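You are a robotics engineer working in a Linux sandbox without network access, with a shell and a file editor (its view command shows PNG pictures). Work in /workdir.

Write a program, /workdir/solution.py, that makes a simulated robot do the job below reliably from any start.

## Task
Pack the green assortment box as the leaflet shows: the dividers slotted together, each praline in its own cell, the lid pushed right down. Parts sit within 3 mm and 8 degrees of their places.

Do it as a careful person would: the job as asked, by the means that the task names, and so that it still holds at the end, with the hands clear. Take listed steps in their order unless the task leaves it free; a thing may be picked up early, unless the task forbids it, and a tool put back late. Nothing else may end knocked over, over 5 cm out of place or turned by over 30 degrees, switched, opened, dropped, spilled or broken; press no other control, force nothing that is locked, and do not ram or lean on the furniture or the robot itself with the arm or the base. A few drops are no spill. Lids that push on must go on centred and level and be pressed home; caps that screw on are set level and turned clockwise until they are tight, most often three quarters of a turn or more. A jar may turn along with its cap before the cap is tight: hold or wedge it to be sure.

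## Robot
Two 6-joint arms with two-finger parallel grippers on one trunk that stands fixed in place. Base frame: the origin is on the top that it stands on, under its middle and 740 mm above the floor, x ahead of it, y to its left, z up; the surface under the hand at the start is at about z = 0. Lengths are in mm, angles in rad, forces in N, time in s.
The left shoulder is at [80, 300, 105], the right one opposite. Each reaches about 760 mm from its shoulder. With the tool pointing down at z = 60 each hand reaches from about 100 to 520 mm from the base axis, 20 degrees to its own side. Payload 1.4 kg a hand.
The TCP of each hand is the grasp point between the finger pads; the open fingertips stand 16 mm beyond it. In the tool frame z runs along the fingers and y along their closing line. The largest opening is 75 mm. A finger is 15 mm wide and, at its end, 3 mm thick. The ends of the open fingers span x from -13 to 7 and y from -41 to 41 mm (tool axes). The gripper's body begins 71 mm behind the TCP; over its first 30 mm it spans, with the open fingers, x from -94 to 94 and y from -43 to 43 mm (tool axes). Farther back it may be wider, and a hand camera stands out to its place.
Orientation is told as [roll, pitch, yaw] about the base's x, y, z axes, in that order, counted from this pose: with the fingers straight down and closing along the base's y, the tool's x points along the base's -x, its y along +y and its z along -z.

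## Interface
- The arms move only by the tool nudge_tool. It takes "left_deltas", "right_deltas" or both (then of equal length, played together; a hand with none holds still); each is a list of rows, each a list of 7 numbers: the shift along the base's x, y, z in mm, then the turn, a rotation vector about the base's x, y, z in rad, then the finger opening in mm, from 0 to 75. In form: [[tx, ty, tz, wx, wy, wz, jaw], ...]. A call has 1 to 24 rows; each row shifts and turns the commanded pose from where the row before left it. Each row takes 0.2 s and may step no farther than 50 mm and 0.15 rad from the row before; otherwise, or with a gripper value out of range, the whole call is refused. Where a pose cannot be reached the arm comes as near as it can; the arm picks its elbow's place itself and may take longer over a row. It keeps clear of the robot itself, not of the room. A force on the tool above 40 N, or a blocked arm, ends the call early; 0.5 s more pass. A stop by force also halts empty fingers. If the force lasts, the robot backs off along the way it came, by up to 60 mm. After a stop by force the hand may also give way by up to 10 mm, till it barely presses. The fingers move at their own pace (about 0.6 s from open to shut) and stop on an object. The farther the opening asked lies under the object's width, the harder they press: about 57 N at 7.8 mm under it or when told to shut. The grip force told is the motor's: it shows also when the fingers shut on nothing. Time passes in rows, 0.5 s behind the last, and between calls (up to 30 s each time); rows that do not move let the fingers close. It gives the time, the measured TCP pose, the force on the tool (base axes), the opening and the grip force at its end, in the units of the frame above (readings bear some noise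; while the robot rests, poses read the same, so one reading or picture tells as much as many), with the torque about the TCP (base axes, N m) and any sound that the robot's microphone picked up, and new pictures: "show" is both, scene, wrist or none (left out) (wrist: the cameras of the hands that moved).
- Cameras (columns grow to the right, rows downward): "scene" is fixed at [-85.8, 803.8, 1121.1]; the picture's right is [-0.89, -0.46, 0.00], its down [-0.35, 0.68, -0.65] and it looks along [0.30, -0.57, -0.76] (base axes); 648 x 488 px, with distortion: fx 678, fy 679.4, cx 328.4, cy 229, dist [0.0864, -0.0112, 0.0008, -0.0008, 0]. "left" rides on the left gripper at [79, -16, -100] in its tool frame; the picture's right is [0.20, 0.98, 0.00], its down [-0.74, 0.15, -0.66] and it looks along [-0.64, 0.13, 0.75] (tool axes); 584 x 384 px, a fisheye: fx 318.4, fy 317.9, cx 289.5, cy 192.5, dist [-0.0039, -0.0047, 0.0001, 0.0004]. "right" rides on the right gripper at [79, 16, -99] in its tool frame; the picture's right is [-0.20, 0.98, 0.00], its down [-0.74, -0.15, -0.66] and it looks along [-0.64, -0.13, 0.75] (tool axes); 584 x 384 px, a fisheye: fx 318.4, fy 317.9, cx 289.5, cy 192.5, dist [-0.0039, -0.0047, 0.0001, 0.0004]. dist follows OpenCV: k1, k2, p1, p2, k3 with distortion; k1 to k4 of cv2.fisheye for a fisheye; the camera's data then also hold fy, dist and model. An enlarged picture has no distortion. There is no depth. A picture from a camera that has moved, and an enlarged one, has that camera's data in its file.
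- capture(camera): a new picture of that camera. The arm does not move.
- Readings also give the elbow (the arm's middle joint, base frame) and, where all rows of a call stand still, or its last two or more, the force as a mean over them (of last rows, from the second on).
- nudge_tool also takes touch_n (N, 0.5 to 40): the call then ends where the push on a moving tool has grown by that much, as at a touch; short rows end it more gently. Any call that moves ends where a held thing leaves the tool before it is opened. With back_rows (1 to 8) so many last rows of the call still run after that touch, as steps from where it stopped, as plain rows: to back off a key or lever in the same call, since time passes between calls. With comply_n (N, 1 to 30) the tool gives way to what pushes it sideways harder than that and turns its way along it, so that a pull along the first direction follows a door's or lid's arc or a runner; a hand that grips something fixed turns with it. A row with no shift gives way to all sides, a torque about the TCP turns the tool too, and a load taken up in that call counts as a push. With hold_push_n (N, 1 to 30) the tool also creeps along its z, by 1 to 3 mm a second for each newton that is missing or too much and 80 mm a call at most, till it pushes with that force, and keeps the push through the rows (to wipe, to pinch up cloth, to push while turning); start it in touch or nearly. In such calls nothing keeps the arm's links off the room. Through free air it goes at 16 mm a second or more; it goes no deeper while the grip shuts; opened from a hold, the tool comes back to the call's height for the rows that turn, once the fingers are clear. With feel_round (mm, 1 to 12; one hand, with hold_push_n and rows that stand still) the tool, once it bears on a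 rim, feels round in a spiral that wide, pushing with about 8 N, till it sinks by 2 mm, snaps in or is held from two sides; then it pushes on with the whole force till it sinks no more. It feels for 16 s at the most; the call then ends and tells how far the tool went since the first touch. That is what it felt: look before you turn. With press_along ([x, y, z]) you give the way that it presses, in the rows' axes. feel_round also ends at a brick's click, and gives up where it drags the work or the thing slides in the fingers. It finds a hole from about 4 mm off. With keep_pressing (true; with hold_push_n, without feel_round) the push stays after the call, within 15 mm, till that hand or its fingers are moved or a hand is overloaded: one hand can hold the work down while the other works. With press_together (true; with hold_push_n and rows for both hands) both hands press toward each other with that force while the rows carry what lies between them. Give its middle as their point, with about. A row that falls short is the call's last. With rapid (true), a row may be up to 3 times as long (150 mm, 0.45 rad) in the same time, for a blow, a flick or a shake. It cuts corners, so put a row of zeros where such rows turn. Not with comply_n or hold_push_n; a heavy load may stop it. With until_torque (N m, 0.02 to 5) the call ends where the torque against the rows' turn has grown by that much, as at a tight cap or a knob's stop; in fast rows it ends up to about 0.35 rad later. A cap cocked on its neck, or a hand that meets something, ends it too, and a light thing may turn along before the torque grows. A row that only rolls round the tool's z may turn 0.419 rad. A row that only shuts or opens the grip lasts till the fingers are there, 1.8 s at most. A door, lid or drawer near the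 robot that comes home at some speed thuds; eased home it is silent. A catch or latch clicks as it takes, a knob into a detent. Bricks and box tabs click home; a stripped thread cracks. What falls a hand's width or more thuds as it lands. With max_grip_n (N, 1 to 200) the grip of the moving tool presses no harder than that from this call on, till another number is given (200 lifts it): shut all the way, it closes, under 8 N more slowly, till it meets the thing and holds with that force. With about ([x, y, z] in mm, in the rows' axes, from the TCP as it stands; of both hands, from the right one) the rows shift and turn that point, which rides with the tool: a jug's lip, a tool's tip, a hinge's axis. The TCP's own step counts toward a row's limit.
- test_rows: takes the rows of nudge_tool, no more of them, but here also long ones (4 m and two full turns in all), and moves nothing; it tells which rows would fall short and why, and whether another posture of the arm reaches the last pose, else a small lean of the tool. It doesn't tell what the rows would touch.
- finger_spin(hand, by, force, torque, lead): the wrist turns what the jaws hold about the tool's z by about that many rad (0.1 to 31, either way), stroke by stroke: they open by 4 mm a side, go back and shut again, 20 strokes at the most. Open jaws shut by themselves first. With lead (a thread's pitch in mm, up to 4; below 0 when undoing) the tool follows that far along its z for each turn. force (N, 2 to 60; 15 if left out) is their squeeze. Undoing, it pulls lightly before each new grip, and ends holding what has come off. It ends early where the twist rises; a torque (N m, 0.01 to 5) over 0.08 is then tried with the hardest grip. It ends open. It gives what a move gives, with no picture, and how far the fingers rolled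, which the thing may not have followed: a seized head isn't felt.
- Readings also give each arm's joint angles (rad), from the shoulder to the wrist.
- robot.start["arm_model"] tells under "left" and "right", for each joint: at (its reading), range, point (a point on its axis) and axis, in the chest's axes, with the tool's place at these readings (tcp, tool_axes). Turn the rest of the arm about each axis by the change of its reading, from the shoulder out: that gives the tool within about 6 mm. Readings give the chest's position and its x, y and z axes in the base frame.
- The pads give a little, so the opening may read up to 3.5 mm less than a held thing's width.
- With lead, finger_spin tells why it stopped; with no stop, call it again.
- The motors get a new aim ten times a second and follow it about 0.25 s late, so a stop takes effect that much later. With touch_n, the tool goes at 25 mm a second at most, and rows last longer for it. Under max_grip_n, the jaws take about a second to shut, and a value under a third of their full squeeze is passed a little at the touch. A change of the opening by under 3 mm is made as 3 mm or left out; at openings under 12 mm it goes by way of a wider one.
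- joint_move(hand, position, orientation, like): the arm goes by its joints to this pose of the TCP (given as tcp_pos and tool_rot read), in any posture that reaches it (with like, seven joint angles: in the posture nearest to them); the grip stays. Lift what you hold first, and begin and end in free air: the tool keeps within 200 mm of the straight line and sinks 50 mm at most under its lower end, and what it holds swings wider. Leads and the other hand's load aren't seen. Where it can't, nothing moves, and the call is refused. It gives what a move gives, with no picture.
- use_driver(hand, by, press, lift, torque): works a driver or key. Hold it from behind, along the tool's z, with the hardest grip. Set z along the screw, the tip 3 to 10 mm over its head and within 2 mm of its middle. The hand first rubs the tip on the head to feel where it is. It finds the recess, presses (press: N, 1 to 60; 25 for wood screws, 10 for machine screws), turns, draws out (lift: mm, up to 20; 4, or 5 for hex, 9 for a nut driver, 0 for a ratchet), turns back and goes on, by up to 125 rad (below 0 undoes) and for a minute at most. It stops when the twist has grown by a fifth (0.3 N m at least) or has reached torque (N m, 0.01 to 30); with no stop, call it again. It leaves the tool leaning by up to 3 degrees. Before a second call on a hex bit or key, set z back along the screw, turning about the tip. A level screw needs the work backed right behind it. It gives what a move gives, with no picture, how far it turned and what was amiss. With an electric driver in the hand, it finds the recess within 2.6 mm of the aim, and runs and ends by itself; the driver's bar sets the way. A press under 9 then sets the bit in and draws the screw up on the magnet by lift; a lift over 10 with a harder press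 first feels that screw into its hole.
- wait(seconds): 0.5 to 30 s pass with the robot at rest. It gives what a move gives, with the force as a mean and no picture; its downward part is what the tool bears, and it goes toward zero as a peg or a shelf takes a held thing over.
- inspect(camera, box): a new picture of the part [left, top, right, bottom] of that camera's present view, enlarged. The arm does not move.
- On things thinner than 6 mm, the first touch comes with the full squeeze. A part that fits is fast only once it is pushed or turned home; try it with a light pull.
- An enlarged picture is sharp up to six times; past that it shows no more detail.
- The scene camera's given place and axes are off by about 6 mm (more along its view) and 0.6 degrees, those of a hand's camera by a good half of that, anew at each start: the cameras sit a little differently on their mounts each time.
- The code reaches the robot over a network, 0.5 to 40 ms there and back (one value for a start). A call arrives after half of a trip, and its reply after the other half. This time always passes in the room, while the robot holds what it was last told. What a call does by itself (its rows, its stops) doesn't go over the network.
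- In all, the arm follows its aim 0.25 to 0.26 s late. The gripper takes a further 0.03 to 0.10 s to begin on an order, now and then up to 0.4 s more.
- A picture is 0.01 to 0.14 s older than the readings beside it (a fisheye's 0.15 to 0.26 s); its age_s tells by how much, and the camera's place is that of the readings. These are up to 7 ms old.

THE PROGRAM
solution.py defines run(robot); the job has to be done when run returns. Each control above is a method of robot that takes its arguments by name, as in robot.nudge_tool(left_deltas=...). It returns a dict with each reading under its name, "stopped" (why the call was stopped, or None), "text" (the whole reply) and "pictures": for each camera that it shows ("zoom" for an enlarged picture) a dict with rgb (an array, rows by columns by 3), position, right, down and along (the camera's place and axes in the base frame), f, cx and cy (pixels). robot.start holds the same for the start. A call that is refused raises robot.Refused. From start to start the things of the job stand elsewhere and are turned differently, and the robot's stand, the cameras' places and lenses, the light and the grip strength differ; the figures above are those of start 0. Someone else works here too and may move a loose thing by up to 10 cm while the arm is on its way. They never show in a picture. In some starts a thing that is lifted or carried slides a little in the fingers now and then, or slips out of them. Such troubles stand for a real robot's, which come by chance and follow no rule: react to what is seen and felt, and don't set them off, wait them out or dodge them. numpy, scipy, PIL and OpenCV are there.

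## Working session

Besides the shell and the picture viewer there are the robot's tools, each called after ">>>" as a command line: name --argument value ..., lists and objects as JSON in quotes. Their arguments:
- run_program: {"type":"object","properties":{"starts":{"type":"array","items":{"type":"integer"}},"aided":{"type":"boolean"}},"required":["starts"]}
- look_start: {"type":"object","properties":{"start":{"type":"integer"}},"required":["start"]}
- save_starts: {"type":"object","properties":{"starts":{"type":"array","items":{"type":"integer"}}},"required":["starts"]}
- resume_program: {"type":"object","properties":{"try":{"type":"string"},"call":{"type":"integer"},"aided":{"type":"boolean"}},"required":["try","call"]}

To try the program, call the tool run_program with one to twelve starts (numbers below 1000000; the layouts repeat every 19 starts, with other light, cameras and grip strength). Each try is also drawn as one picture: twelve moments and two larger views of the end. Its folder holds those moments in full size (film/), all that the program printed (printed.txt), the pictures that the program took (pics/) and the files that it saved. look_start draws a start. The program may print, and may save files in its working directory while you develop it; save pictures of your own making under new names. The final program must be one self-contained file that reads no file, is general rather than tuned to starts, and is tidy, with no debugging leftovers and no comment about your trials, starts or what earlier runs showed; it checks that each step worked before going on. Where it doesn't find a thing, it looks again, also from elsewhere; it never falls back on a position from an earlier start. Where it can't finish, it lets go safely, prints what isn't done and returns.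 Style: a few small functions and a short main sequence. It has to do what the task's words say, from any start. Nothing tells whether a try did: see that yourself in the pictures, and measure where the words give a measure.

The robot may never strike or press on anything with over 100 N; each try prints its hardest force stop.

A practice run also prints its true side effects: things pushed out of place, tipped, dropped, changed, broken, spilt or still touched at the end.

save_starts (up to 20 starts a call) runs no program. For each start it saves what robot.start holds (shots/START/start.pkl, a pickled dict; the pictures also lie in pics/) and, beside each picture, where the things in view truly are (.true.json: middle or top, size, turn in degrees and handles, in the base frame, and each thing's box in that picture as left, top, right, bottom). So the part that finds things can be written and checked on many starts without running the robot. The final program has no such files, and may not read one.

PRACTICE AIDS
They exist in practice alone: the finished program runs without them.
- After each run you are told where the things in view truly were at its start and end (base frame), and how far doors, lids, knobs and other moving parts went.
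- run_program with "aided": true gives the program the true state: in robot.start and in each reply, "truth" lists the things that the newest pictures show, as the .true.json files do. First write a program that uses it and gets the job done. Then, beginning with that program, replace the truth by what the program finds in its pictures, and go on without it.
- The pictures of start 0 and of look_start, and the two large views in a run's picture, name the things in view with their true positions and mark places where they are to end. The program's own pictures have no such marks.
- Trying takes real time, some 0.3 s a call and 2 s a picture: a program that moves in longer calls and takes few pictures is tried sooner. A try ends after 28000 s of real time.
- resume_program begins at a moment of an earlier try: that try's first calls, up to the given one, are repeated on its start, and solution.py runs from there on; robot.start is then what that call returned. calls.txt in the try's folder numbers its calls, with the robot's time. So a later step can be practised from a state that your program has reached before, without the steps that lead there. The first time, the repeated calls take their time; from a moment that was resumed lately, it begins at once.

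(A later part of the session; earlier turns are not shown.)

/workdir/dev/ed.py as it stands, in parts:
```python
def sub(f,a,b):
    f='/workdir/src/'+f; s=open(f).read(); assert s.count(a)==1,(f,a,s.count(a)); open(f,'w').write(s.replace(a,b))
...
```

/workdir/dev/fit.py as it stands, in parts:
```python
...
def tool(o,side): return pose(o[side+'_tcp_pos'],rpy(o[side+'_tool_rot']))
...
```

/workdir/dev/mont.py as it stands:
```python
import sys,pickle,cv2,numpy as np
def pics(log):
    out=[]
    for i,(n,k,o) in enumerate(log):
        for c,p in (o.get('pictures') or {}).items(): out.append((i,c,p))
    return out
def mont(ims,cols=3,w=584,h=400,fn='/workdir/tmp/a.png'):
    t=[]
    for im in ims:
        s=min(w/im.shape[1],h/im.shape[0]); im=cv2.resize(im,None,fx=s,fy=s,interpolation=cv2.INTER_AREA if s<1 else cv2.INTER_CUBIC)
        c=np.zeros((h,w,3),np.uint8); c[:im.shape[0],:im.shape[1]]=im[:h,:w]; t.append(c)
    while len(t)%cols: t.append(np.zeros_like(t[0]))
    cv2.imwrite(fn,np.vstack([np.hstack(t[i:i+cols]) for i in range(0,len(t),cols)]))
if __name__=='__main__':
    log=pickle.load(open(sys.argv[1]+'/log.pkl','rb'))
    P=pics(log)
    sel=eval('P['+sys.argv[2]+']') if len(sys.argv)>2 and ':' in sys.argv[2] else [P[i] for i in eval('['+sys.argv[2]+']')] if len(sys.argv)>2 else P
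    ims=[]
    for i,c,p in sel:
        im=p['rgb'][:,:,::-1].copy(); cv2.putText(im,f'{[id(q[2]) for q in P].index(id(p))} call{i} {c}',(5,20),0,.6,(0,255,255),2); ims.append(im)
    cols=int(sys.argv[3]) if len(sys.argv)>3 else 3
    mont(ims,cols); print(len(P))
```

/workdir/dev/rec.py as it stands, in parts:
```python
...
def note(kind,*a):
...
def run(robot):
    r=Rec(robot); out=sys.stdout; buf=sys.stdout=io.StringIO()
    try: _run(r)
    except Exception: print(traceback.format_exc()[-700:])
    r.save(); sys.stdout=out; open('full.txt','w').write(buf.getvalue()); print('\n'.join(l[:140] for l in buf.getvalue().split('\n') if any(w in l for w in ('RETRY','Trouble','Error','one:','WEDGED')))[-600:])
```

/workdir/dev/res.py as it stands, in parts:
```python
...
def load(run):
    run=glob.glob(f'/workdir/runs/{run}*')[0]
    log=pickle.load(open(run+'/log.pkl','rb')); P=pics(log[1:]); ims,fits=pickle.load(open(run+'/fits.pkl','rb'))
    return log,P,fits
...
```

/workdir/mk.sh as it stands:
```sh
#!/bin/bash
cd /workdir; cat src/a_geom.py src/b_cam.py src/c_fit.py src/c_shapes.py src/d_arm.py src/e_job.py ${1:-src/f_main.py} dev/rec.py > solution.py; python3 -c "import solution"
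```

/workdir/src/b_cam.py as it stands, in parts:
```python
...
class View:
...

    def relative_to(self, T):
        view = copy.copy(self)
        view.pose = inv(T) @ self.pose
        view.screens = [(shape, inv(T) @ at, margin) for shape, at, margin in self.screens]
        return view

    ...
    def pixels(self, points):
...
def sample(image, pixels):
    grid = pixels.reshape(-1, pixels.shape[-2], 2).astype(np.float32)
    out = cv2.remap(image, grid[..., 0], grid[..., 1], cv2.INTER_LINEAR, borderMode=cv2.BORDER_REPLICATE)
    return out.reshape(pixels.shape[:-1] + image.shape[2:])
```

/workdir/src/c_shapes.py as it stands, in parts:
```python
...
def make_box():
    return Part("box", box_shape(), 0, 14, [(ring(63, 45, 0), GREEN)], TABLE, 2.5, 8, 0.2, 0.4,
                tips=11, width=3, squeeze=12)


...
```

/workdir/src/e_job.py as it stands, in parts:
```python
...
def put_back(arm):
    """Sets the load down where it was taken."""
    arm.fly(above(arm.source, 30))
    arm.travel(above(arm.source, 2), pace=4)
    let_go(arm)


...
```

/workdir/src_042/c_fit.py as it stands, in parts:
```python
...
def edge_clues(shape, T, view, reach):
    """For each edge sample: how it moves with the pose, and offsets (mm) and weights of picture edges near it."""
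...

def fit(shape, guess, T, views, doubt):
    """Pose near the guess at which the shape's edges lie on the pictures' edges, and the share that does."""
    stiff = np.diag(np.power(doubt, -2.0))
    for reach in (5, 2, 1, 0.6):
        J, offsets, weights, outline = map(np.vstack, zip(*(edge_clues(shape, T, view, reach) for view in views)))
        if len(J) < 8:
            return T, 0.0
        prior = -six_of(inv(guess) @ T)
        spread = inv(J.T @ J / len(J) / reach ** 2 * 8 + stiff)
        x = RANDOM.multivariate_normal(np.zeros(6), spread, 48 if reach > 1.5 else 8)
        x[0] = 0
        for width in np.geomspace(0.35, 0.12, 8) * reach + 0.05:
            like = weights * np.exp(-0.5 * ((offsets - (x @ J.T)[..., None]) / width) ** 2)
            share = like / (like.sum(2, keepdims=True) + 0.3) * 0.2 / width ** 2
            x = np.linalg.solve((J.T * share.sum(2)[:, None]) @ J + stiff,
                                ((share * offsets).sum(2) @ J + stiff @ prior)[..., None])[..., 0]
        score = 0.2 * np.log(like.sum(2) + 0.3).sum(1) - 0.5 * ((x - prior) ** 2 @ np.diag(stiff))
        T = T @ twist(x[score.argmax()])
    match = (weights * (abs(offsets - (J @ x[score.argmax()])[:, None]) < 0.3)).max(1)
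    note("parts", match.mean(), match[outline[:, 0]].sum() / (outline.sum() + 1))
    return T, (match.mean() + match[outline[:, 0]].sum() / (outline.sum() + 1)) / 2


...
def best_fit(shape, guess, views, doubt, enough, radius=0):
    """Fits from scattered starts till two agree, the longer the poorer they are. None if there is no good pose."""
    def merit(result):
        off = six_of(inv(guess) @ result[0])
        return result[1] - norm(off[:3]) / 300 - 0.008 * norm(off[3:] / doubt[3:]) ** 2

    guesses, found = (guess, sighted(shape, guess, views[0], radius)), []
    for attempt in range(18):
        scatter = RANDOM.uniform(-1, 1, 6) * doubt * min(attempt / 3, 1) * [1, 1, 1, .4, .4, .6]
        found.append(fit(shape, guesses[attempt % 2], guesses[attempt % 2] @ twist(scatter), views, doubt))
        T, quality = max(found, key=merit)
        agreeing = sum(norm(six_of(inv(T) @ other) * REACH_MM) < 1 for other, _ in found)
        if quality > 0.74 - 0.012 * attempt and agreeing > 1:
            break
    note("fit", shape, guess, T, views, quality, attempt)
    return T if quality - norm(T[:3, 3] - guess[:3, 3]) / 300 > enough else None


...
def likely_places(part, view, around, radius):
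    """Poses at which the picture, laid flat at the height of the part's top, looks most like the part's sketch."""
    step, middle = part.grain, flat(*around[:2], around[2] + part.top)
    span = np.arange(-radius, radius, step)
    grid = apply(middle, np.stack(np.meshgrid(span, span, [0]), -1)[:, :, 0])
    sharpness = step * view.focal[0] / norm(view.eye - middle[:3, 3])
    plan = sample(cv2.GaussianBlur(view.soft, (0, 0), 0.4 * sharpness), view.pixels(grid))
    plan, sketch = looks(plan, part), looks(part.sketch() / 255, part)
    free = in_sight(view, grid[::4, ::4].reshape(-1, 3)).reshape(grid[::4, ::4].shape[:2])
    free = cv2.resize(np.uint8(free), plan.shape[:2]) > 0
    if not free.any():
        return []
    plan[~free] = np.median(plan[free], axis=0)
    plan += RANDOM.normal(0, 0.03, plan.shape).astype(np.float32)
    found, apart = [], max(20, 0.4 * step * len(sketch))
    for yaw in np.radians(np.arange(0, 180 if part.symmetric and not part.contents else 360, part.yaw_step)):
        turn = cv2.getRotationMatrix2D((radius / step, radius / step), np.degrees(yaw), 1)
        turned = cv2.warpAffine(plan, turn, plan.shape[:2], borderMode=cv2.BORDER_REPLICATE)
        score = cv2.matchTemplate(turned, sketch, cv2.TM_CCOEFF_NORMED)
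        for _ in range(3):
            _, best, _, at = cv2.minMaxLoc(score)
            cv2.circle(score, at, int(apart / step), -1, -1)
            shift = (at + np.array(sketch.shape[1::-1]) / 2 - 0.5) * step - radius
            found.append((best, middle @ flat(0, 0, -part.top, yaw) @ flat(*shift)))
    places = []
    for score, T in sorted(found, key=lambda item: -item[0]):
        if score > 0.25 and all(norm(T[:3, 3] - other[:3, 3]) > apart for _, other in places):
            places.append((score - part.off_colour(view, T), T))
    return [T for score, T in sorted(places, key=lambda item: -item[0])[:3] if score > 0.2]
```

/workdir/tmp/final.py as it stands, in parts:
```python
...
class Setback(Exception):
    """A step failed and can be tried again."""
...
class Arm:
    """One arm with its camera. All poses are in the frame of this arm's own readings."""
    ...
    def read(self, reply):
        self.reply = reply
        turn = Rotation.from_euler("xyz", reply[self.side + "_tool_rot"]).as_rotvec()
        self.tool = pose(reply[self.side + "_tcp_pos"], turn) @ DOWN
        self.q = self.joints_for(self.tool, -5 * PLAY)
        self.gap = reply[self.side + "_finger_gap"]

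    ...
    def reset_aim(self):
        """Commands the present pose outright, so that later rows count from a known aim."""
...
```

```bash
cd /workdir && cat dev/ed.py; python3 - <<'E'
import sys; sys.path.insert(0,'dev')
from ed import sub,cut
sub('c_fit.py','''def fit(shape, guess, T, views, doubt):
    """Pose near the guess at which the shape's edges lie on the pictures' edges, and the share that does."""
''','''def edge_share(shape, T, views, within=0.3):
    """The share of the shape's edges that the pictures show within so many mm. The outline counts for half."""
    _, offsets, weights, outline = map(np.vstack, zip(*(edge_clues(shape, T, view, 0.6) for view in views)))
    if len(offsets) < 8:
        return 0.0
    match = (weights * (abs(offsets) < within)).max(1)
    note("parts", match.mean(), match[outline[:, 0]].sum() / (outline.sum() + 1))
    return (match.mean() + match[outline[:, 0]].sum() / (outline.sum() + 1)) / 2


def fit(shape, guess, T, views, doubt):
    """Pose near the guess at which the shape's edges lie on the pictures' edges, and the share that does."""
''')
sub('c_fit.py','''        J, offsets, weights, outline = map(np.vstack, zip(*(edge_clues(shape, T, view, reach) for view in views)))
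''','''        J, offsets, weights, _ = map(np.vstack, zip(*(edge_clues(shape, T, view, reach) for view in views)))
''')
sub('c_fit.py','''    match = (weights * (abs(offsets - (J @ x[score.argmax()])[:, None]) < 0.3)).max(1)
    note("parts", match.mean(), match[outline[:, 0]].sum() / (outline.sum() + 1))
    return T, (match.mean() + match[outline[:, 0]].sum() / (outline.sum() + 1)) / 2
''','''    return T, edge_share(shape, T, views)
''')
sub('c_fit.py','''    note("fit", shape, guess, T, views, quality, attempt)
    return T if quality''','''    quality = edge_share(shape, T, views, max(0.3, 1.2 * min(view.pixel_size(T) for view in views)))
    note("fit", shape, guess, T, views, quality, attempt)
    return T if quality''')
sub('b_cam.py','''    def relative_to(self, T):''','''    def pixel_size(self, T):
        return norm(self.eye - T[:3, 3]) / self.focal[0]

    def relative_to(self, T):''')
sub('c_fit.py','''    sharpness = step * view.focal[0] / norm(view.eye - middle[:3, 3])
    plan = sample(cv2.GaussianBlur(view.soft, (0, 0), 0.4 * sharpness), view.pixels(grid))
''','''    plan = sample(cv2.GaussianBlur(view.soft, (0, 0), 0.4 * step / view.pixel_size(middle)), view.pixels(grid))
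''')
sub('c_shapes.py','TABLE, 2.5, 8, 0.2, 0.4,','TABLE, 2.5, 8, 0.2, 0.42,')
E
./mk.sh; grep -l -E "left the tool|hold nothing" runs/0[3-4]*/full.txt | while read f; do echo "$f: $(grep -E 'STEP|STOPPED.*left the tool|hold nothing|Done:|Stopped' $f | grep -B1 -A1 -E 'STOPPED|hold nothing' | sed -E 's/ +/ /g; s/the commanded pose is now the measured one//; s/stopped in row//' | cut -c1-110 | tr '\n' '|') => $(tail -n 3 $f | grep -E 'Done:|Stopped' | cut -c1-60)"; done | cut -c1-420; ls -d runs/0[3-4]* | wc -l
```

```text
def sub(f,a,b):
    f='/workdir/src/'+f; s=open(f).read(); assert s.count(a)==1,(f,a,s.count(a)); open(f,'w').write(s.replace(a,b))
def cut(f,a,b,new):
    f='/workdir/src/'+f; s=open(f).read(); i=s.index(a); j=s.index(b,i) if b else len(s); open(f,'w').write(s[:i]+new+s[j:])
runs/033_start54/full.txt: [537] STEP pistachio praline|[558] STOPPED  5 (right hand): the held thing left the tool;  [] [ 277.5 -206.9 74.2] gap 16.1|[559] RETRY the fingers hold nothing [ 277.6 -206.5 74.1]|[640] STEP orange praline| => Done: the box is packed and closed.
runs/035_start12/full.txt:  => 
runs/035_start14/full.txt:  => 
runs/036_start12/full.txt: [36] STOPPED  1 (right hand): the held thing left the tool;  [] [ 338.1 -306.2 34. ] gap 20.0|[43] STOPPED  1 (right hand): the held thing left the tool;  [] [ 336.2 -305.2 32.9] gap 15.1|[71] STOPPED  1 (right hand): the held thing left the tool;  [] [ 274.9 -181.4 32.9] gap 23.6|[234] STOPPED  1 (right hand): the held thing left the tool;  [] [ 342.5 -180.2 34.8] gap 19.1|[276] STOPPED  1
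runs/036_start14/full.txt: [33] STOPPED  1 (right hand): the held thing left the tool;  [] [ 333.7 -297.4 34.4] gap 20.7|[60] STOPPED  1 (right hand): the held thing left the tool;  [] [ 273.4 -187.4 32.3] gap 24.2|[106] STOPPED  1 (right hand): the held thing left the tool;  [] [ 333.3 -239.7 32.1] gap 20.5|[157] STOPPED  1 (right hand): the held thing left the tool;  [] [ 302.8 -195.1 28. ] gap 22.5|[214] STOPPED  
runs/036_start62/full.txt: [27] STOPPED  1 (right hand): the held thing left the tool;  [] [ 338. -201.3 33.7] gap 20.5|[53] STOPPED  1 (right hand): the held thing left the tool;  [] [272. -80. 36.] gap 24.0|[240] STOPPED  1 (right hand): the held thing left the tool;  [] [ 275.4 -139. 35.4] gap 20.0|[248] STOPPED  1 (right hand): the held thing left the tool;  [] [ 275. -139.7 34.1] gap 18.2| => 
runs/036_start66/full.txt: [97] STOPPED  1 (right hand): the held thing left the tool;  [] [ 338.6 -407.2 35. ] gap 20.8|[129] STOPPED  1 (right hand): the held thing left the tool;  [] [ 272.7 -278.2 30.9] gap 23.8|[173] STOPPED  1 (right hand): the held thing left the tool;  [] [ 340.3 -345.2 33.9] gap 21.1|[255] STOPPED  1 (right hand): the held thing left the tool;  [] [ 340.4 -344.7 33.7] gap 20.1|[470] STOPPED 
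runs/039_start62/full.txt: [342] STOPPED  1 (right hand): the held thing left the tool;  [] [341.3 -76.6 35.1] gap 23.8| => 
runs/039_start66/full.txt: [163] STOPPED  1 (right hand): the held thing left the tool;  [] [ 340. -345. 34.2] gap 21.8| => 
runs/042_start80/full.txt: [819] STEP lid|[854] STOPPED  8 (left hand): the held thing left the tool;  [] [311.3 112.6 112.7] gap 0.0|[855] RETRY the fingers hold nothing [311.6 112.7 112.7]|Done: the box is packed and closed.| => Done: the box is packed and closed.
runs/043_start89/full.txt: [674] STEP lid|[714] STOPPED  13 (left hand): the held thing left the tool;  [] [203.6 29.1 93.5] gap 4.2|[715] RETRY the fingers hold nothing [203.7 29.5 93.5]|Trying the lid again, since the fingers hold nothing.|Stopped, since the lid does not get into its place. Not done: lid.| => Stopped, since the lid does not get into its place. Not done
runs/045_start112/full.txt: Stopped, since the dark praline does not get into its place. Not done: dark praline, pistachio praline, orange|[588] STOPPED  15 (right hand): the held thing left the tool;  [] [ 297. -125.2 95.3] gap 0.0| => Stopped, since the dark praline does not get into its place.
114
```

```bash
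cd /workdir && python3 - <<'E'
s=open('src/f_main.py').read()
s+='''

# dev: let each part fall once while it is carried
INJ={'done':set(),'armed':False,'rng':None,'kinds':KINDS}
_carry_over,_nudge,_pack=carry_over,Arm.nudge,pack
def carry_over(arm,box):
    if INJ['rng'] is None: INJ['rng']=np.random.default_rng(int(abs(arm.robot.start['left_tcp_pos'][0]*1000+arm.robot.start['right_tcp_pos'][1]*77)))
    INJ['armed']=id(arm.load) not in INJ['done'] and any(k in arm.load.name for k in INJ['kinds']); INJ['calls']=0
    try: _carry_over(arm,box)
    finally: INJ['armed']=False
def nudge(self,rows,**o):
    if INJ['armed']:
        INJ['calls']+=1
        if INJ['calls']==3:
            INJ['armed']=False; INJ['done'].add(id(self.load)); k=int(INJ['rng'].integers(0,len(rows)-2))
            R=[np.r_[row,self.jaw if i<k else self.gap+12].round(6).tolist() for i,row in enumerate(rows[:k+2])]
            self.read(self.robot.nudge_tool(**{self.side+'_deltas':R})); _nudge(self,np.zeros((3,6))); self.reset_aim()
            print('[0] DROP',self.load.name,k,len(rows),self.tool[:3,3]); self.load=None
            raise Setback('dropped')
    _nudge(self,rows,**o)
Arm.nudge=nudge
def pack(hands,box,part,ready):
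    if getattr(part,'lost',False): return
    try: _pack(hands,box,part,ready)
    except Trouble as t:
        print('Trouble',t); part.lost=True
        if 'divider' in part.name: raise
        box.contents=[o for o in box.contents if o is not part]
        if hands[0].load: put_back(hands[0])
'''
for name,k in (('pl',"('praline','lid')"),('all',"('praline','lid','divider')"),('div',"('divider',)"),('lid',"('lid',)")):
    open(f'dev/m_drop_{name}.py','w').write(s.replace('KINDS',k))
E
sed -i "s/('RETRY','Trouble','Error','one:','WEDGED')/('RETRY','Trouble','Error','one:','WEDGED','Stopped')/; s/if any(w in l for w in ('RETRY'/if 'RETRY dropped' not in l and any(w in l for w in ('RETRY'/" dev/rec.py
./mk.sh dev/m_drop_pl.py
```

```text
(no output)
```

>>> run_program --starts '[112,117,118,119,120,121]' --aided true

```text
start 112: the program ran to its end; ended at 1190 s after 1028 calls; force stops 0; side effects: none; picture: runs/046_start112/film.png
truly, at the start (base frame, mm): assortment box middle [218.0, 38.0, 11.0], turned -129.0 degrees; long divider middle [296.0, 260.0, 14.0], turned -114.0 degrees; short divider middle [223.0, 293.0, 14.0], turned -114.0 degrees; short divider middle [260.0, 277.0, 14.0], turned -114.0 degrees; dark praline middle [335.0, -254.0, 16.0], turned -64.0 degrees; white praline middle [271.0, -192.0, 16.0], turned -132.0 degrees; raspberry praline middle [332.0, -314.0, 16.0], turned -47.0 degrees; pistachio praline middle [267.0, -312.0, 16.0], turned -98.0 degrees; orange praline middle [337.0, -195.0, 16.0], turned -81.0 degrees; violet praline middle [269.0, -252.0, 16.0], turned -115.0 degrees; assortment box lid middle [352.0, 235.0, 35.0], turned -114.0 degrees; divider rack middle [292.0, 262.0, 5.0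], turned -114.0 degrees; praline tray middle [302.0, -253.0, 4.0], turned -92.0 degrees; leaflet middle [557.0, -84.0, 133.0], turned -93.0 degrees
truly, at the end (base frame, mm): assortment box middle [221.0, 36.0, 11.0], turned -129.0 degrees; long divider middle [221.0, 36.0, 13.0], turned 51.0 degrees; short divider middle [209.0, 21.0, 13.0], turned 141.0 degrees; short divider middle [233.0, 50.0, 13.0], turned 141.0 degrees; dark praline middle [181.0, 18.0, 16.0], turned 52.0 degrees; white praline middle [206.0, 49.0, 16.0], turned -128.0 degrees; raspberry praline middle [229.0, 78.0, 16.0], turned 51.0 degrees; pistachio praline middle [210.0, -6.0, 16.0], turned -129.0 degrees; orange praline middle [235.0, 24.0, 16.0], turned -130.0 degrees; violet praline middle [260.0, 52.0, 16.0], turned -130.0 degrees; assortment box lid middle [221.0, 36.0, 29.0], turned 51.0 degrees; divider rack middle [292.0, 262.0, 5.0], turned -114.0 degrees; praline tray middle [302.0, -253.0, 4.0], turned -92.0 degrees; leaflet middle [557.0, -84.0, 133.0], turned -93.0 degrees
Done: the box is packed and closed.

start 117: the program ran to its end; ended at 1510 s after 1280 calls; force stops 3, the hardest at 40 N; side effects: none; picture: runs/046_start117/film.png
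truly, at the start (base frame, mm): assortment box middle [278.0, -2.0, 11.0], turned -70.0 degrees; long divider middle [283.0, 239.0, 14.0], turned -73.0 degrees; short divider middle [206.0, 217.0, 14.0], turned -73.0 degrees; short divider middle [245.0, 228.0, 14.0], turned -73.0 degrees; dark praline middle [333.0, -239.0, 16.0], turned -68.0 degrees; white praline middle [273.0, -173.0, 16.0], turned -136.0 degrees; raspberry praline middle [327.0, -299.0, 16.0], turned -51.0 degrees; pistachio praline middle [261.0, -293.0, 16.0], turned -102.0 degrees; orange praline middle [339.0, -180.0, 16.0], turned -85.0 degrees; violet praline middle [268.0, -233.0, 16.0], turned -119.0 degrees; assortment box lid middle [342.0, 257.0, 35.0], turned -73.0 degrees; praline tray middle [300.0, -236.0, 4.0], turned -96.0 degrees; divider rack middle [278.0, 238.0, 5.0], turned -73.0 degrees; leaflet middle [524.0, -21.0, 133.0], turned -90.0 degrees
truly, at the end (base frame, mm): assortment box middle [279.0, 0.0, 11.0], turned -69.0 degrees; long divider middle [279.0, -1.0, 13.0], turned -69.0 degrees; short divider middle [286.0, -18.0, 13.0], turned 21.0 degrees; short divider middle [273.0, 18.0, 13.0], turned 21.0 degrees; dark praline middle [275.0, -42.0, 15.0], turned 112.0 degrees; white praline middle [262.0, -7.0, 16.0], turned -71.0 degrees; raspberry praline middle [247.0, 28.0, 16.0], turned 112.0 degrees; pistachio praline middle [306.0, -236.0, 16.0], turned -91.0 degrees; assortment box lid middle [279.0, 0.0, 29.0], turned -69.0 degrees; divider rack middle [279.0, 238.0, 5.0], turned -74.0 degrees; praline tray middle [301.0, -235.0, 4.0], turned -96.0 degrees; leaflet middle [524.0, -21.0, 133.0], turned -90.0 degrees
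[311] RETRY the fingers don't get round the raspberry praline [ 330.5 -265.3   38.9]
[345] RETRY the fingers don't get round the raspberry praline [ 329.  -265.    38.9]
[378] RETRY the fingers don't get round the raspberry praline [ 327.  -264.8   38.6]
[598] RETRY the fingers don't get round the dark praline [ 321.9 -196.6   38.3]
Trouble the pistachio praline is nowhere to be seen
Done: the box is packed and closed.

start 118: the program ran to its end; ended at 1928 s after 1224 calls; force stops 0; side effects: none; picture: runs/046_start118/film.png
truly, at the start (base frame, mm): assortment box middle [229.0, -77.0, 11.0], turned -7.0 degrees; long divider middle [311.0, 195.0, 14.0], turned -90.0 degrees; short divider middle [231.0, 195.0, 14.0], turned -90.0 degrees; short divider middle [271.0, 195.0, 14.0], turned -90.0 degrees; dark praline middle [339.0, -295.0, 16.0], turned -62.0 degrees; white praline middle [273.0, -235.0, 16.0], turned -130.0 degrees; raspberry praline middle [339.0, -355.0, 16.0], turned -45.0 degrees; pistachio praline middle [273.0, -355.0, 16.0], turned -96.0 degrees; orange praline middle [339.0, -235.0, 16.0], turned -79.0 degrees; violet praline middle [273.0, -295.0, 16.0], turned -113.0 degrees; assortment box lid middle [372.0, 195.0, 35.0], turned -90.0 degrees; praline tray middle [306.0, -295.0, 4.0], turned -90.0 degrees; divider rack middle [306.0, 195.0, 5.0], turned -90.0 degrees; leaflet middle [557.0, -134.0, 133.0], turned -78.0 degrees
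truly, at the end (base frame, mm): assortment box middle [209.0, -26.0, 11.0], turned -7.0 degrees; long divider middle [209.0, -26.0, 13.0], turned -7.0 degrees; short divider middle [228.0, -29.0, 13.0], turned -96.0 degrees; short divider middle [190.0, -24.0, 13.0], turned -97.0 degrees; dark praline middle [205.0, -46.0, 16.0], turned -23.0 degrees; white praline middle [210.0, -8.0, 16.0], turned 173.0 degrees; raspberry praline middle [292.0, -56.0, 8.0], turned 88.0 degrees; pistachio praline middle [307.0, -289.0, 16.0], turned -90.0 degrees; orange praline middle [277.0, -157.0, 13.0], turned -180.0 degrees; violet praline middle [213.0, -179.0, 11.0], turned -43.0 degrees; assortment box lid middle [209.0, -27.0, 29.0], turned -7.0 degrees; praline tray middle [306.0, -295.0, 4.0], turned -90.0 degrees; divider rack middle [307.0, 195.0, 5.0], turned -90.0 degrees; leaflet middle [573.0, -129.0, 133.0], turned -81.0 degrees
Trouble the raspberry praline is nowhere to be seen
Trouble the dark praline is nowhere to be seen
[741] RETRY the pistachio praline no longer lies as it did [ 287.6 -284.6   85.3]
Trouble the pistachio praline is nowhere to be seen
[932] RETRY the orange praline no longer lies as it did [474.5  -8.2 111.6]
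Trouble the orange praline is nowhere to be seen
Trouble the violet praline is nowhere to be seen
Done: the box is packed and closed.

start 119: the program ran to its end; ended at 1383 s after 1014 calls; force stops 0; side effects: none; picture: runs/046_start119/film.png
truly, at the start (base frame, mm): assortment box middle [296.0, 121.0, 11.0], turned -51.0 degrees; long divider middle [290.0, 355.0, 14.0], turned -99.0 degrees; short divider middle [211.0, 368.0, 14.0], turned -99.0 degrees; short divider middle [250.0, 362.0, 14.0], turned -99.0 degrees; dark praline middle [339.0, -145.0, 16.0], turned -62.0 degrees; white praline middle [273.0, -85.0, 16.0], turned -130.0 degrees; raspberry praline middle [339.0, -205.0, 16.0], turned -45.0 degrees; pistachio praline middle [273.0, -205.0, 16.0], turned -96.0 degrees; orange praline middle [339.0, -85.0, 16.0], turned -79.0 degrees; violet praline middle [273.0, -145.0, 16.0], turned -113.0 degrees; assortment box lid middle [396.0, 395.0, 33.0], turned -3.0 degrees; divider rack middle [285.0, 356.0, 5.0], turned -99.0 degrees; praline tray middle [306.0, -145.0, 4.0], turned -90.0 degrees; leaflet middle [531.0, 11.0, 133.0], turned -96.0 degrees
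truly, at the end (base frame, mm): assortment box middle [211.0, 46.0, 11.0], turned -51.0 degrees; long divider middle [210.0, 46.0, 13.0], turned 129.0 degrees; short divider middle [222.0, 32.0, 13.0], turned 53.0 degrees; short divider middle [198.0, 62.0, 13.0], turned 39.0 degrees; dark praline middle [220.0, 5.0, 16.0], turned 130.0 degrees; white praline middle [295.0, -3.0, 13.0], turned 30.0 degrees; raspberry praline middle [172.0, 64.0, 16.0], turned 130.0 degrees; pistachio praline middle [321.0, -127.0, 16.0], turned -70.0 degrees; orange praline middle [245.0, 30.0, 17.0], turned 43.0 degrees; violet praline middle [202.0, 88.0, 16.0], turned -50.0 degrees; assortment box lid middle [211.0, 46.0, 29.0], turned -51.0 degrees; divider rack middle [286.0, 356.0, 5.0], turned -99.0 degrees; praline tray middle [306.0, -145.0, 4.0], turned -90.0 degrees; leaflet middle [531.0, 11.0, 133.0], turned -96.0 degrees
Trouble the white praline is nowhere to be seen
Trouble the pistachio praline is nowhere to be seen
Trouble the orange praline is nowhere to be seen
Done: the box is packed and closed.

start 120: the program ran to its end; ended at 1301 s after 1109 calls; force stops 0; side effects: none; picture: runs/046_start120/film.png
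truly, at the start (base frame, mm): assortment box middle [319.0, 54.0, 11.0], turned 150.0 degrees; long divider middle [280.0, 304.0, 14.0], turned -118.0 degrees; short divider middle [210.0, 342.0, 14.0], turned -118.0 degrees; short divider middle [245.0, 323.0, 14.0], turned -118.0 degrees; dark praline middle [340.0, -174.0, 16.0], turned -64.0 degrees; white praline middle [276.0, -112.0, 16.0], turned -132.0 degrees; raspberry praline middle [338.0, -234.0, 16.0], turned -47.0 degrees; pistachio praline middle [272.0, -232.0, 16.0], turned -98.0 degrees; orange praline middle [342.0, -114.0, 16.0], turned -81.0 degrees; violet praline middle [274.0, -172.0, 16.0], turned -115.0 degrees; assortment box lid middle [334.0, 275.0, 35.0], turned -118.0 degrees; divider rack middle [276.0, 306.0, 5.0], turned -118.0 degrees; praline tray middle [307.0, -173.0, 4.0], turned -92.0 degrees; leaflet middle [552.0, 120.0, 133.0], turned -96.0 degrees
truly, at the end (base frame, mm): assortment box middle [205.0, 48.0, 11.0], turned 154.0 degrees; long divider middle [204.0, 48.0, 13.0], turned 154.0 degrees; short divider middle [187.0, 57.0, 13.0], turned 64.0 degrees; short divider middle [222.0, 39.0, 13.0], turned 64.0 degrees; dark praline middle [231.0, 14.0, 16.0], turned 155.0 degrees; white praline middle [197.0, 30.0, 16.0], turned -27.0 degrees; raspberry praline middle [162.0, 47.0, 16.0], turned 152.0 degrees; pistachio praline middle [248.0, 48.0, 16.0], turned -26.0 degrees; orange praline middle [213.0, 66.0, 16.0], turned -26.0 degrees; violet praline middle [179.0, 84.0, 16.0], turned -23.0 degrees; assortment box lid middle [205.0, 47.0, 29.0], turned 154.0 degrees; divider rack middle [274.0, 307.0, 5.0], turned -119.0 degrees; praline tray middle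 [307.0, -173.0, 4.0], turned -92.0 degrees; leaflet middle [552.0, 120.0, 133.0], turned -96.0 degrees
[689] RETRY the orange praline no longer lies as it did [ 340.6 -116.7   78.2]
[889] RETRY the fingers don't get round the violet praline [254.  -19.2  39.2]
[1043] RETRY the fingers hold nothing [309.4 171.6 110.4]
Done: the box is packed and closed.

start 121: the program ran to its end; ended at 2470 s after 1948 calls; force stops 0; side effects: none; picture: runs/046_start121/film.png
truly, at the start (base frame, mm): assortment box middle [319.0, 69.0, 11.0], turned 59.0 degrees; long divider middle [291.0, 343.0, 14.0], turned -82.0 degrees; short divider middle [212.0, 333.0, 14.0], turned -82.0 degrees; short divider middle [251.0, 338.0, 14.0], turned -82.0 degrees; dark praline middle [337.0, -142.0, 16.0], turned -65.0 degrees; white praline middle [275.0, -78.0, 16.0], turned -133.0 degrees; raspberry praline middle [334.0, -201.0, 16.0], turned -48.0 degrees; pistachio praline middle [268.0, -198.0, 16.0], turned -99.0 degrees; orange praline middle [341.0, -82.0, 16.0], turned -82.0 degrees; violet praline middle [272.0, -138.0, 16.0], turned -116.0 degrees; assortment box lid middle [351.0, 352.0, 35.0], turned -82.0 degrees; divider rack middle [286.0, 343.0, 5.0], turned -82.0 degrees; praline tray middle [304.0, -140.0, 4.0], turned -93.0 degrees; leaflet middle [567.0, 6.0, 133.0], turned -80.0 degrees
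truly, at the end (base frame, mm): assortment box middle [207.0, 44.0, 11.0], turned 54.0 degrees; long divider middle [207.0, 43.0, 13.0], turned 53.0 degrees; short divider middle [196.0, 28.0, 13.0], turned 144.0 degrees; short divider middle [218.0, 59.0, 13.0], turned 116.0 degrees; dark praline middle [252.0, 63.0, 19.0], turned -125.0 degrees; white praline middle [268.0, 12.0, 13.0], turned -122.0 degrees; raspberry praline middle [241.0, 43.0, 15.0], turned 98.0 degrees; pistachio praline middle [221.0, 86.0, 16.0], turned -128.0 degrees; orange praline middle [307.0, -12.0, 13.0], turned -176.0 degrees; violet praline middle [164.0, 25.0, 15.0], turned -130.0 degrees; assortment box lid middle [207.0, 43.0, 30.0], turned 54.0 degrees; divider rack middle [288.0, 343.0, 5.0], turned -82.0 degrees; praline tray middle [304.0, -140.0, 4.0], turned -93.0 degrees; leaflet middle [567.0, 6.0, 133.0], turned -80.0 degrees
see the box [ 272.1 -331.3  137.4]
[348] RETRY the watching hand does not see the box [ 272.3 -331.3  134.9]
[385] RETRY the raspberry praline no longer lies as it did [244.8  90.9  78.7]
[403] RETRY the watching hand does not see the box [ 272.  -330.7  134.7]
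Trouble the raspberry praline is nowhere to be seen
Trouble the white praline is nowhere to be seen
Trouble the dark praline is nowhere to be seen
Trouble the orange praline is nowhere to be seen
Trouble the violet praline is nowhere to be seen
[1621] RETRY the fingers hold nothing [356.1 318.1  99.2]
Done: the box is packed and closed.
```

```bash
cd /workdir && cat > dev/drops.py <<'E'
import sys,glob,re,pickle,cv2,numpy as np
sys.path.insert(0,'/workdir/dev')
from mont import pics,mont
out=[]
for d in sorted(glob.glob('/workdir/runs/%s*'%sys.argv[1])):
    L=open(d+'/full.txt').read().split('\n'); log=pickle.load(open(d+'/log.pkl','rb'))
    for i,l in enumerate(L):
        if ' DROP ' in l:
            name=re.match(r'\[0\] DROP ([a-z ]+?) \d',l)[1]; c=int(re.match(r'\[(\d+)\]',L[i+1])[1]); res='ok'; n=0
            for m in L[i+2:]:
                if 'STEP' in m: break
                if 'Trouble' in m: res='LOST'
                n+='RETRY' in m
            t=None
            for j in range(c+1,min(c+60,len(log))):
                o=log[j][2]
                tt=[x for x in (o.get('truth') or []) if isinstance(x,dict) and name.split()[0] in x.get('name','') and name.split()[-1] in x.get('name','')] if o.get('pictures') else []
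                if tt: t=tt[0]; break
            print(d[-3:],l[9:70],res,n,None if t is None else {k:v for k,v in t.items() if k in('middle','size','tilt','turn')})
E
python3 dev/drops.py 046; python3 - <<'E'
import pickle
log=pickle.load(open('/workdir/runs/046_start118/log.pkl','rb'))
for n,k,o in log[300:]:
    if o.get('pictures') and o.get('truth'): print(str(o['truth'])[:700]); break
E
```

```text
112 raspberry praline 16 20 [235.1  65.3  82.1] ok 0 {'size': [26.0, 24.0, 24.0], 'tilt': 0}
112 white praline 1 15 [ 280.  -154.9   83.7] ok 0 {'size': [27.0, 27.0, 24.0], 'tilt': 0}
112 dark praline 19 24 [229.1 -28.   82.2] ok 0 {'size': [24.0, 24.0, 24.0], 'tilt': 0}
112 pistachio praline 10 18 [257.7 -84.4  88.3] ok 0 {'size': [28.0, 24.0, 24.0], 'tilt': 0}
112 orange praline 8 17 [277.  -59.8  85.4] ok 0 {'size': [26.0, 26.0, 24.0], 'tilt': 0}
112 violet praline 7 17 [292.9 -69.   99.5] ok 0 {'size': [29.0, 23.0, 24.0], 'tilt': 0}
112 lid 21 24 [276.7 121.6 109.9] ok 0 {'size': [126.0, 88.0, 50.0], 'tilt': 6}
117 raspberry praline 4 24 [ 320.6 -241.7   81.8] ok 3 {'size': [26.0, 24.0, 24.0], 'tilt': 0}
117 white praline 0 13 [ 281.7 -164.2   84. ] ok 0 {'size': [27.0, 27.0, 24.0], 'tilt': 0}
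117 dark praline 7 24 [ 314.6 -189.4   80.4] ok 1 {'size': [24.0, 24.0, 24.0], 'tilt': 0}
117 pistachio praline 4 15 [ 290.7 -173.1   93.4] LOST 0 {'size': [28.0, 24.0, 24.0], 'tilt': 90}
117 orange praline 5 12 [294.8 -33.7  83.7] ok 0 {'size': [26.0, 26.0, 24.0], 'tilt': 0}
117 violet praline 11 16 [285.   41.   81.7] ok 0 {'size': [29.0, 23.0, 24.0], 'tilt': 0}
117 lid 5 15 [290.7 130.6 115.5] ok 0 {'size': [126.0, 88.0, 50.0], 'tilt': 0}
118 raspberry praline 14 18 [247.3 -27.9  71.3] LOST 0 {'size': [26.0, 24.0, 24.0], 'tilt': 90}
118 white praline 7 18 [ 248.5 -118.3   81.9] ok 0 {'size': [27.0, 27.0, 24.0], 'tilt': 0}
118 dark praline 14 18 [175.9 -13.1  78.6] LOST 0 {'size': [24.0, 24.0, 24.0], 'tilt': 90}
118 pistachio praline 4 18 [ 292.6 -236.7   80.5] LOST 1 {'size': [28.0, 24.0, 24.0], 'tilt': 90}
118 orange praline 8 24 [ 286.  -171.5   79.9] LOST 1 {'size': [26.0, 26.0, 24.0], 'tilt': 90}
118 violet praline 11 20 [ 258.6 -129.8   83.6] LOST 0 {'size': [29.0, 23.0, 24.0], 'tilt': 89}
118 lid 2 22 [347.8 162.9 111.9] ok 0 {'size': [126.0, 88.0, 50.0], 'tilt': 0}
119 raspberry praline 0 24 [ 338.5 -191.1   81.9] ok 0 {'size': [26.0, 24.0, 24.0], 'tilt': 0}
119 white praline 9 20 [233.3  -0.3  80.8] LOST 0 {'size': [27.0, 27.0, 24.0], 'tilt': 90}
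119 dark praline 15 24 [281.6 -92.1  80.7] ok 0 {'size': [24.0, 24.0, 24.0], 'tilt': 0}
119 pistachio praline 4 14 [288.2 -80.1  89.3] LOST 0 {'size': [28.0, 24.0, 24.0], 'tilt': 90}
119 orange praline 8 12 [218.5  67.4  81.2] LOST 0 {'size': [26.0, 26.0, 24.0], 'tilt': 89}
119 violet praline 0 15 [ 279.2 -116.    81.6] ok 0 {'size': [29.0, 23.0, 24.0], 'tilt': 0}
119 lid 11 20 [266.3 108.5 114.2] ok 0 {'size': [126.0, 88.0, 50.0], 'tilt': 0}
120 raspberry praline 0 24 [ 339.1 -225.2   83.2] ok 0 {'size': [26.0, 24.0, 24.0], 'tilt': 0}
120 white praline 2 24 [268.3 -92.4  80.3] ok 0 {'size': [27.0, 27.0, 24.0], 'tilt': 0}
120 dark praline 11 24 [ 297.7 -132.4   79.9] ok 0 {'size': [24.0, 24.0, 24.0], 'tilt': 0}
120 pistachio praline 7 15 [277.2 -31.8  88. ] ok 0 {'size': [28.0, 24.0, 24.0], 'tilt': 0}
120 orange praline 9 16 [242.9  24.   79.9] ok 0 {'size': [26.0, 26.0, 24.0], 'tilt': 0}
120 violet praline 8 16 [231.2  19.3  84.6] ok 1 {'size': [29.0, 23.0, 24.0], 'tilt': 0}
120 lid 0 24 [337.6 263.  111.5] ok 1 {'size': [126.0, 88.0, 50.0], 'tilt': 0}
121 raspberry praline 15 19 [210.  101.1  89.9] LOST 4 {'size': [26.0, 24.0, 24.0], 'tilt': 45}
121 white praline 5 9 [222.4  46.   79.7] LOST 0 {'size': [27.0, 27.0, 24.0], 'tilt': 90}
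121 dark praline 9 17 [272.2  20.9  88.7] LOST 0 {'size': [24.0, 24.0, 24.0], 'tilt': 0}
121 pistachio praline 7 17 [266.1  -3.5 101.9] ok 0 {'size': [28.0, 24.0, 24.0], 'tilt': 0}
121 orange praline 4 14 [270.4  -1.4  80.8] LOST 0 {'size': [26.0, 26.0, 24.0], 'tilt': 90}
121 violet praline 9 12 [162.7  34.8  78.8] LOST 0 {'size': [29.0, 23.0, 24.0], 'tilt': 90}
121 lid 5 24 [345.1 291.4 108.7] ok 1 {'size': [126.0, 88.0, 50.0], 'tilt': 0}
[{'name': 'assortment box', 'centre': [208.0, -26.0, 11.0], 'size': [127.0, 89.0, 21.0], 'yaw': -7.0, 'tilt': 0, 'foot_top_z': [0.0, 21.0]}, {'name': 'long divider', 'centre': [208.0, -26.0, 13.0], 'size': [111.0, 2.0, 17.0], 'yaw': -7.0, 'tilt': 0, 'foot_top_z': [4.0, 21.0]}, {'name': 'short divider', 'centre': [227.0, -29.0, 13.0], 'size': [73.0, 2.0, 17.0], 'yaw': -97.0, 'tilt': 0, 'foot_top_z': [4.0, 21.0]}, {'name': 'short divider', 'centre': [189.0, -24.0, 13.0], 'size': [73.0, 2.0, 17.0], 'yaw': -97.0, 'tilt': 0, 'foot_top_z': [4.0, 21.0]}, {'name': 'dark praline', 'centre': [339.0, -295.0, 16.0], 'size': [24.0, 24.0, 24.0], 'yaw': -62.0, 'tilt': 0, 'foot_top_z': [4.0, 28.0]}, {'name'
```

```bash
cd /workdir && awk '/STEP orange/{f=1} f' runs/046_start118/full.txt | sed -E 's/ +/ /g' | awk '/DROP/{g=1} g' | cut -c1-120 | awk '{ if ($0 !~ /fit/ || $6+0>0.5) print }' | head -24
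```

```text
[0] DROP orange praline 8 24 [ 286. -171.5 79.9]
[861] RETRY dropped [ 286. -171.5 79.9]
Trying the orange praline again, since dropped.
[929] fit 354 [317] q 0.66 (0.62 0.70) tries 18 d [ 0.6 8.9 11.1 0.4 -4.7 -2.2] at [478. -3. 17.]
[932] fit 354 [318] q 0.62 (0.57 0.68) tries 11 d [ 0.1 -1. -2.6 0.6 2.3 0.7] at [484. 13. 15.]
[932] fit 354 [318] q 0.59 (0.53 0.66) tries 18 d [-0.2 0.2 -7. -0.8 1.4 -3.9] at [484. 7. 21.]
[932] fit 354 [318] q 0.54 (0.51 0.56) tries 18 d [-3.3 0.8 -2.4 -5. 2.2 3.9] at [483. 15. 18.]
[932] RETRY the orange praline no longer lies as it did [474.5 -8.2 111.6]
Trying the orange praline again, since the orange praline no longer lies as it did.
[958] fit 354 [329] q 0.51 (0.46 0.55) tries 18 d [6.3 0.2 8. 4.5 4.2 0.4] at [511. 33. 12.]
Trouble the orange praline is nowhere to be seen
[1040] STEP violet praline
[1044] fit 354 [372] q 0.91 (0.94 0.87) tries 2 d [-0. 0. 0. 0. 0. -0.] at [ 264. -292. 2.]
[1047] fit 354 [373] q 0.92 (0.94 0.90) tries 2 d [-0. 0. 0.1 0. -0. -0. ] at [ 265. -296. 4.]
[1052] fit 354 [374] q 0.94 (0.95 0.94) tries 2 d [ 0.4 -2.2 -0.2 -0. 0.1 -0.1] at [ 267. -297. 3.]
[1061] gap 0.2
[1063] gripped violet praline gap 21.0 F 7.7 held err [ 0.1 0. -1. 0.1 0.2 0.4]
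[0] DROP violet praline 11 20 [ 258.6 -129.8 83.6]
[1068] RETRY dropped [ 258.6 -129.8 83.6]
Trying the violet praline again, since dropped.
[1088] fit 354 [382] q 0.66 (0.61 0.70) tries 18 d [ 7.2 -1.3 0.2 -0. 2.4 2.9] at [510. -18. 2.]
Trouble the violet praline is nowhere to be seen
[1110] STEP raspberry praline
[1110] STEP white praline
```

```bash
cd /workdir && cat > dev/pq.py <<'E'
import glob,sys,pickle,numpy as np
L=[]
for d in sorted(sum([glob.glob('/workdir/runs/%s*'%p) for p in sys.argv[1:]],[])):
    ims,fits=pickle.load(open(d+'/fits.pkl','rb'))
    for n,guess,T,q,views in fits:
        if n not in (692,400,248) and len(views)==1 and n>200 and T[0,3]>100: L.append((round(q-np.linalg.norm(T[:3,3]-guess[:3,3])/300,2),n,d[14:].replace('_start','/'),views[0][0],T[:3,3].round().tolist()))
import collections
print(collections.Counter(a[1] for a in L))
for a in sorted(L):
    if 0.55<a[0]<0.76 and a[4][1]<100 or 0.5<a[0]<0.76 and a[4][0]>440: print(*a)
E
python3 dev/pq.py 041 042 043 044 045 046 | cut -c1-100 | head -70
```

```text
Counter({354: 574, 246: 422, 274: 379, 276: 273, 442: 226, 380: 211})
0.51 246 046/118 275 [501.0, 22.0, 1.0]
0.52 354 046/118 318 [483.0, 15.0, 18.0]
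0.53 276 046/118 102 [497.0, 16.0, 8.0]
0.53 276 046/118 125 [547.0, -292.0, 6.0]
0.53 276 046/118 125 [550.0, -257.0, -2.0]
0.53 276 046/121 125 [559.0, 57.0, -4.0]
0.54 274 046/118 188 [500.0, -1.0, 11.0]
0.56 276 046/121 120 [252.0, 79.0, 5.0]
0.57 246 046/119 156 [342.0, -77.0, 2.0]
0.57 276 046/118 107 [502.0, -30.0, 7.0]
0.57 276 046/121 112 [249.0, 82.0, 5.0]
0.57 354 046/118 318 [484.0, 7.0, 21.0]
0.58 246 046/119 149 [324.0, -121.0, 0.0]
0.58 246 046/119 149 [324.0, -121.0, 1.0]
0.58 276 046/118 102 [512.0, 2.0, 3.0]
0.59 276 046/118 107 [507.0, 17.0, 2.0]
0.59 276 046/121 113 [235.0, 85.0, 10.0]
0.6 276 046/121 96 [238.0, 68.0, 23.0]
0.61 354 046/118 317 [478.0, -3.0, 17.0]
0.62 276 046/121 95 [243.0, 91.0, 4.0]
0.62 354 046/118 318 [484.0, 13.0, 15.0]
0.63 276 046/118 114 [498.0, 9.0, 1.0]
0.63 354 046/118 382 [510.0, -18.0, 2.0]
0.64 276 046/118 114 [493.0, 1.0, 9.0]
0.66 246 046/118 236 [293.0, -289.0, 9.0]
0.66 276 046/118 107 [496.0, -25.0, 8.0]
0.69 380 043/89 183 [196.0, 39.0, 19.0]
0.7 442 046/119 91 [274.0, -78.0, 7.0]
0.71 246 042/87 101 [257.0, -282.0, 1.0]
0.71 246 044/102 121 [263.0, -190.0, 0.0]
0.71 442 042/88 83 [291.0, -207.0, 4.0]
0.71 442 046/119 92 [274.0, -79.0, 5.0]
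0.72 246 044/100 118 [276.0, -199.0, 3.0]
0.72 246 044/102 122 [263.0, -191.0, 1.0]
0.72 246 046/119 137 [277.0, -199.0, 2.0]
0.73 246 042/81 118 [276.0, -200.0, 3.0]
0.73 246 043/92 108 [274.0, -209.0, 3.0]
0.73 246 043/93 109 [264.0, -315.0, 1.0]
0.73 246 043/96 108 [249.0, -282.0, 1.0]
0.73 246 044/89 117 [327.0, -277.0, 2.0]
0.73 246 045/105 108 [264.0, -290.0, 3.0]
0.73 246 045/111 116 [274.0, -208.0, 3.0]
0.73 442 041/66 95 [274.0, -274.0, 1.0]
0.73 442 042/87 78 [267.0, -163.0, 5.0]
0.73 442 043/93 83 [269.0, -200.0, 5.0]
0.73 442 044/94 92 [278.0, -181.0, 5.0]
0.74 246 041/73 116 [274.0, -208.0, 3.0]
0.74 246 041/74 105 [265.0, -314.0, 3.0]
0.74 246 041/75 116 [278.0, -306.0, 5.0]
0.74 246 042/62 121 [277.0, -199.0, 3.0]
0.74 246 042/81 119 [276.0, -200.0, 3.0]
0.74 246 042/82 110 [273.0, -232.0, 2.0]
0.74 246 042/87 102 [257.0, -283.0, 2.0]
0.74 246 042/88 107 [278.0, -304.0, 3.0]
0.74 246 043/95 119 [272.0, -297.0, 2.0]
0.74 246 044/101 108 [274.0, -232.0, 2.0]
0.74 246 044/94 119 [278.0, -306.0, 4.0]
0.74 246 046/119 138 [276.0, -199.0, 3.0]
0.74 354 046/120 190 [255.0, -18.0, -4.0]
0.74 354 046/120 191 [254.0, -17.0, -2.0]
0.74 442 042/47 104 [273.0, -275.0, 2.0]
0.74 442 042/87 76 [269.0, -163.0, 4.0]
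0.74 442 044/102 97 [267.0, -70.0, 5.0]
0.74 442 044/104 94 [273.0, -275.0, 1.0]
0.75 246 041/70 104 [261.0, -296.0, 2.0]
0.75 246 041/71 128 [268.0, -299.0, -2.0]
0.75 246 041/77 104 [250.0, -282.0, 2.0]
0.75 246 042/82 111 [273.0, -232.0, 2.0]
0.75 246 042/83 110 [263.0, -189.0, -1.0]
```

```bash
cd /workdir && cat dev/slides.py; python3 dev/slides.py 041 042 043 044 045 2>&1 | tail -40 | cut -c1-200
```

```text
import pickle,numpy as np,sys,re,glob
for run in sys.argv[1:]:
    L=pickle.load(open(f'/workdir/runs/{run}/log.pkl','rb')); txt=open(f'/workdir/runs/{run}/full.txt').read()
    for m in re.finditer(r'\[(\d+)\] gripped (.*?) gap',txt):
        i,name=int(m[1]),m[2]; s='right' if 'praline' in name else 'left'
        if name=='box': continue
        out=[]; last=None
        for j in range(i,len(L)):
            n,k,o=L[j]
            if n!='nudge_tool' or s+'_deltas' not in k: continue
            if k[s+'_deltas'][-1][6]>0 or o[s+'_finger_gap']<0.7: break
            p=np.array(o[s+'_tcp_pos']); c=[t for t in o.get('truth',[]) if name in t['name']]
            if not c: continue
            t=min(c,key=lambda t:np.linalg.norm(t['centre']-p)); d=p[2]-t['centre'][2]
            if last is None or abs(d-last)>1.6: out.append(f"{j-i}:{d:.0f}/{t['tilt']}°"); last=d
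        print(run[4:],name[:9],' '.join(out[:12]))
Traceback (most recent call last):
  File "/workdir/dev/slides.py", line 3, in <module>
    L=pickle.load(open(f'/workdir/runs/{run}/log.pkl','rb')); txt=open(f'/workdir/runs/{run}/full.txt').read()
                  ~~~~^^^^^^^^^^^^^^^^^^^^^^^^^^^^^^^^^^^^^
FileNotFoundError: [Errno 2] No such file or directory: '/workdir/runs/041/log.pkl'
```

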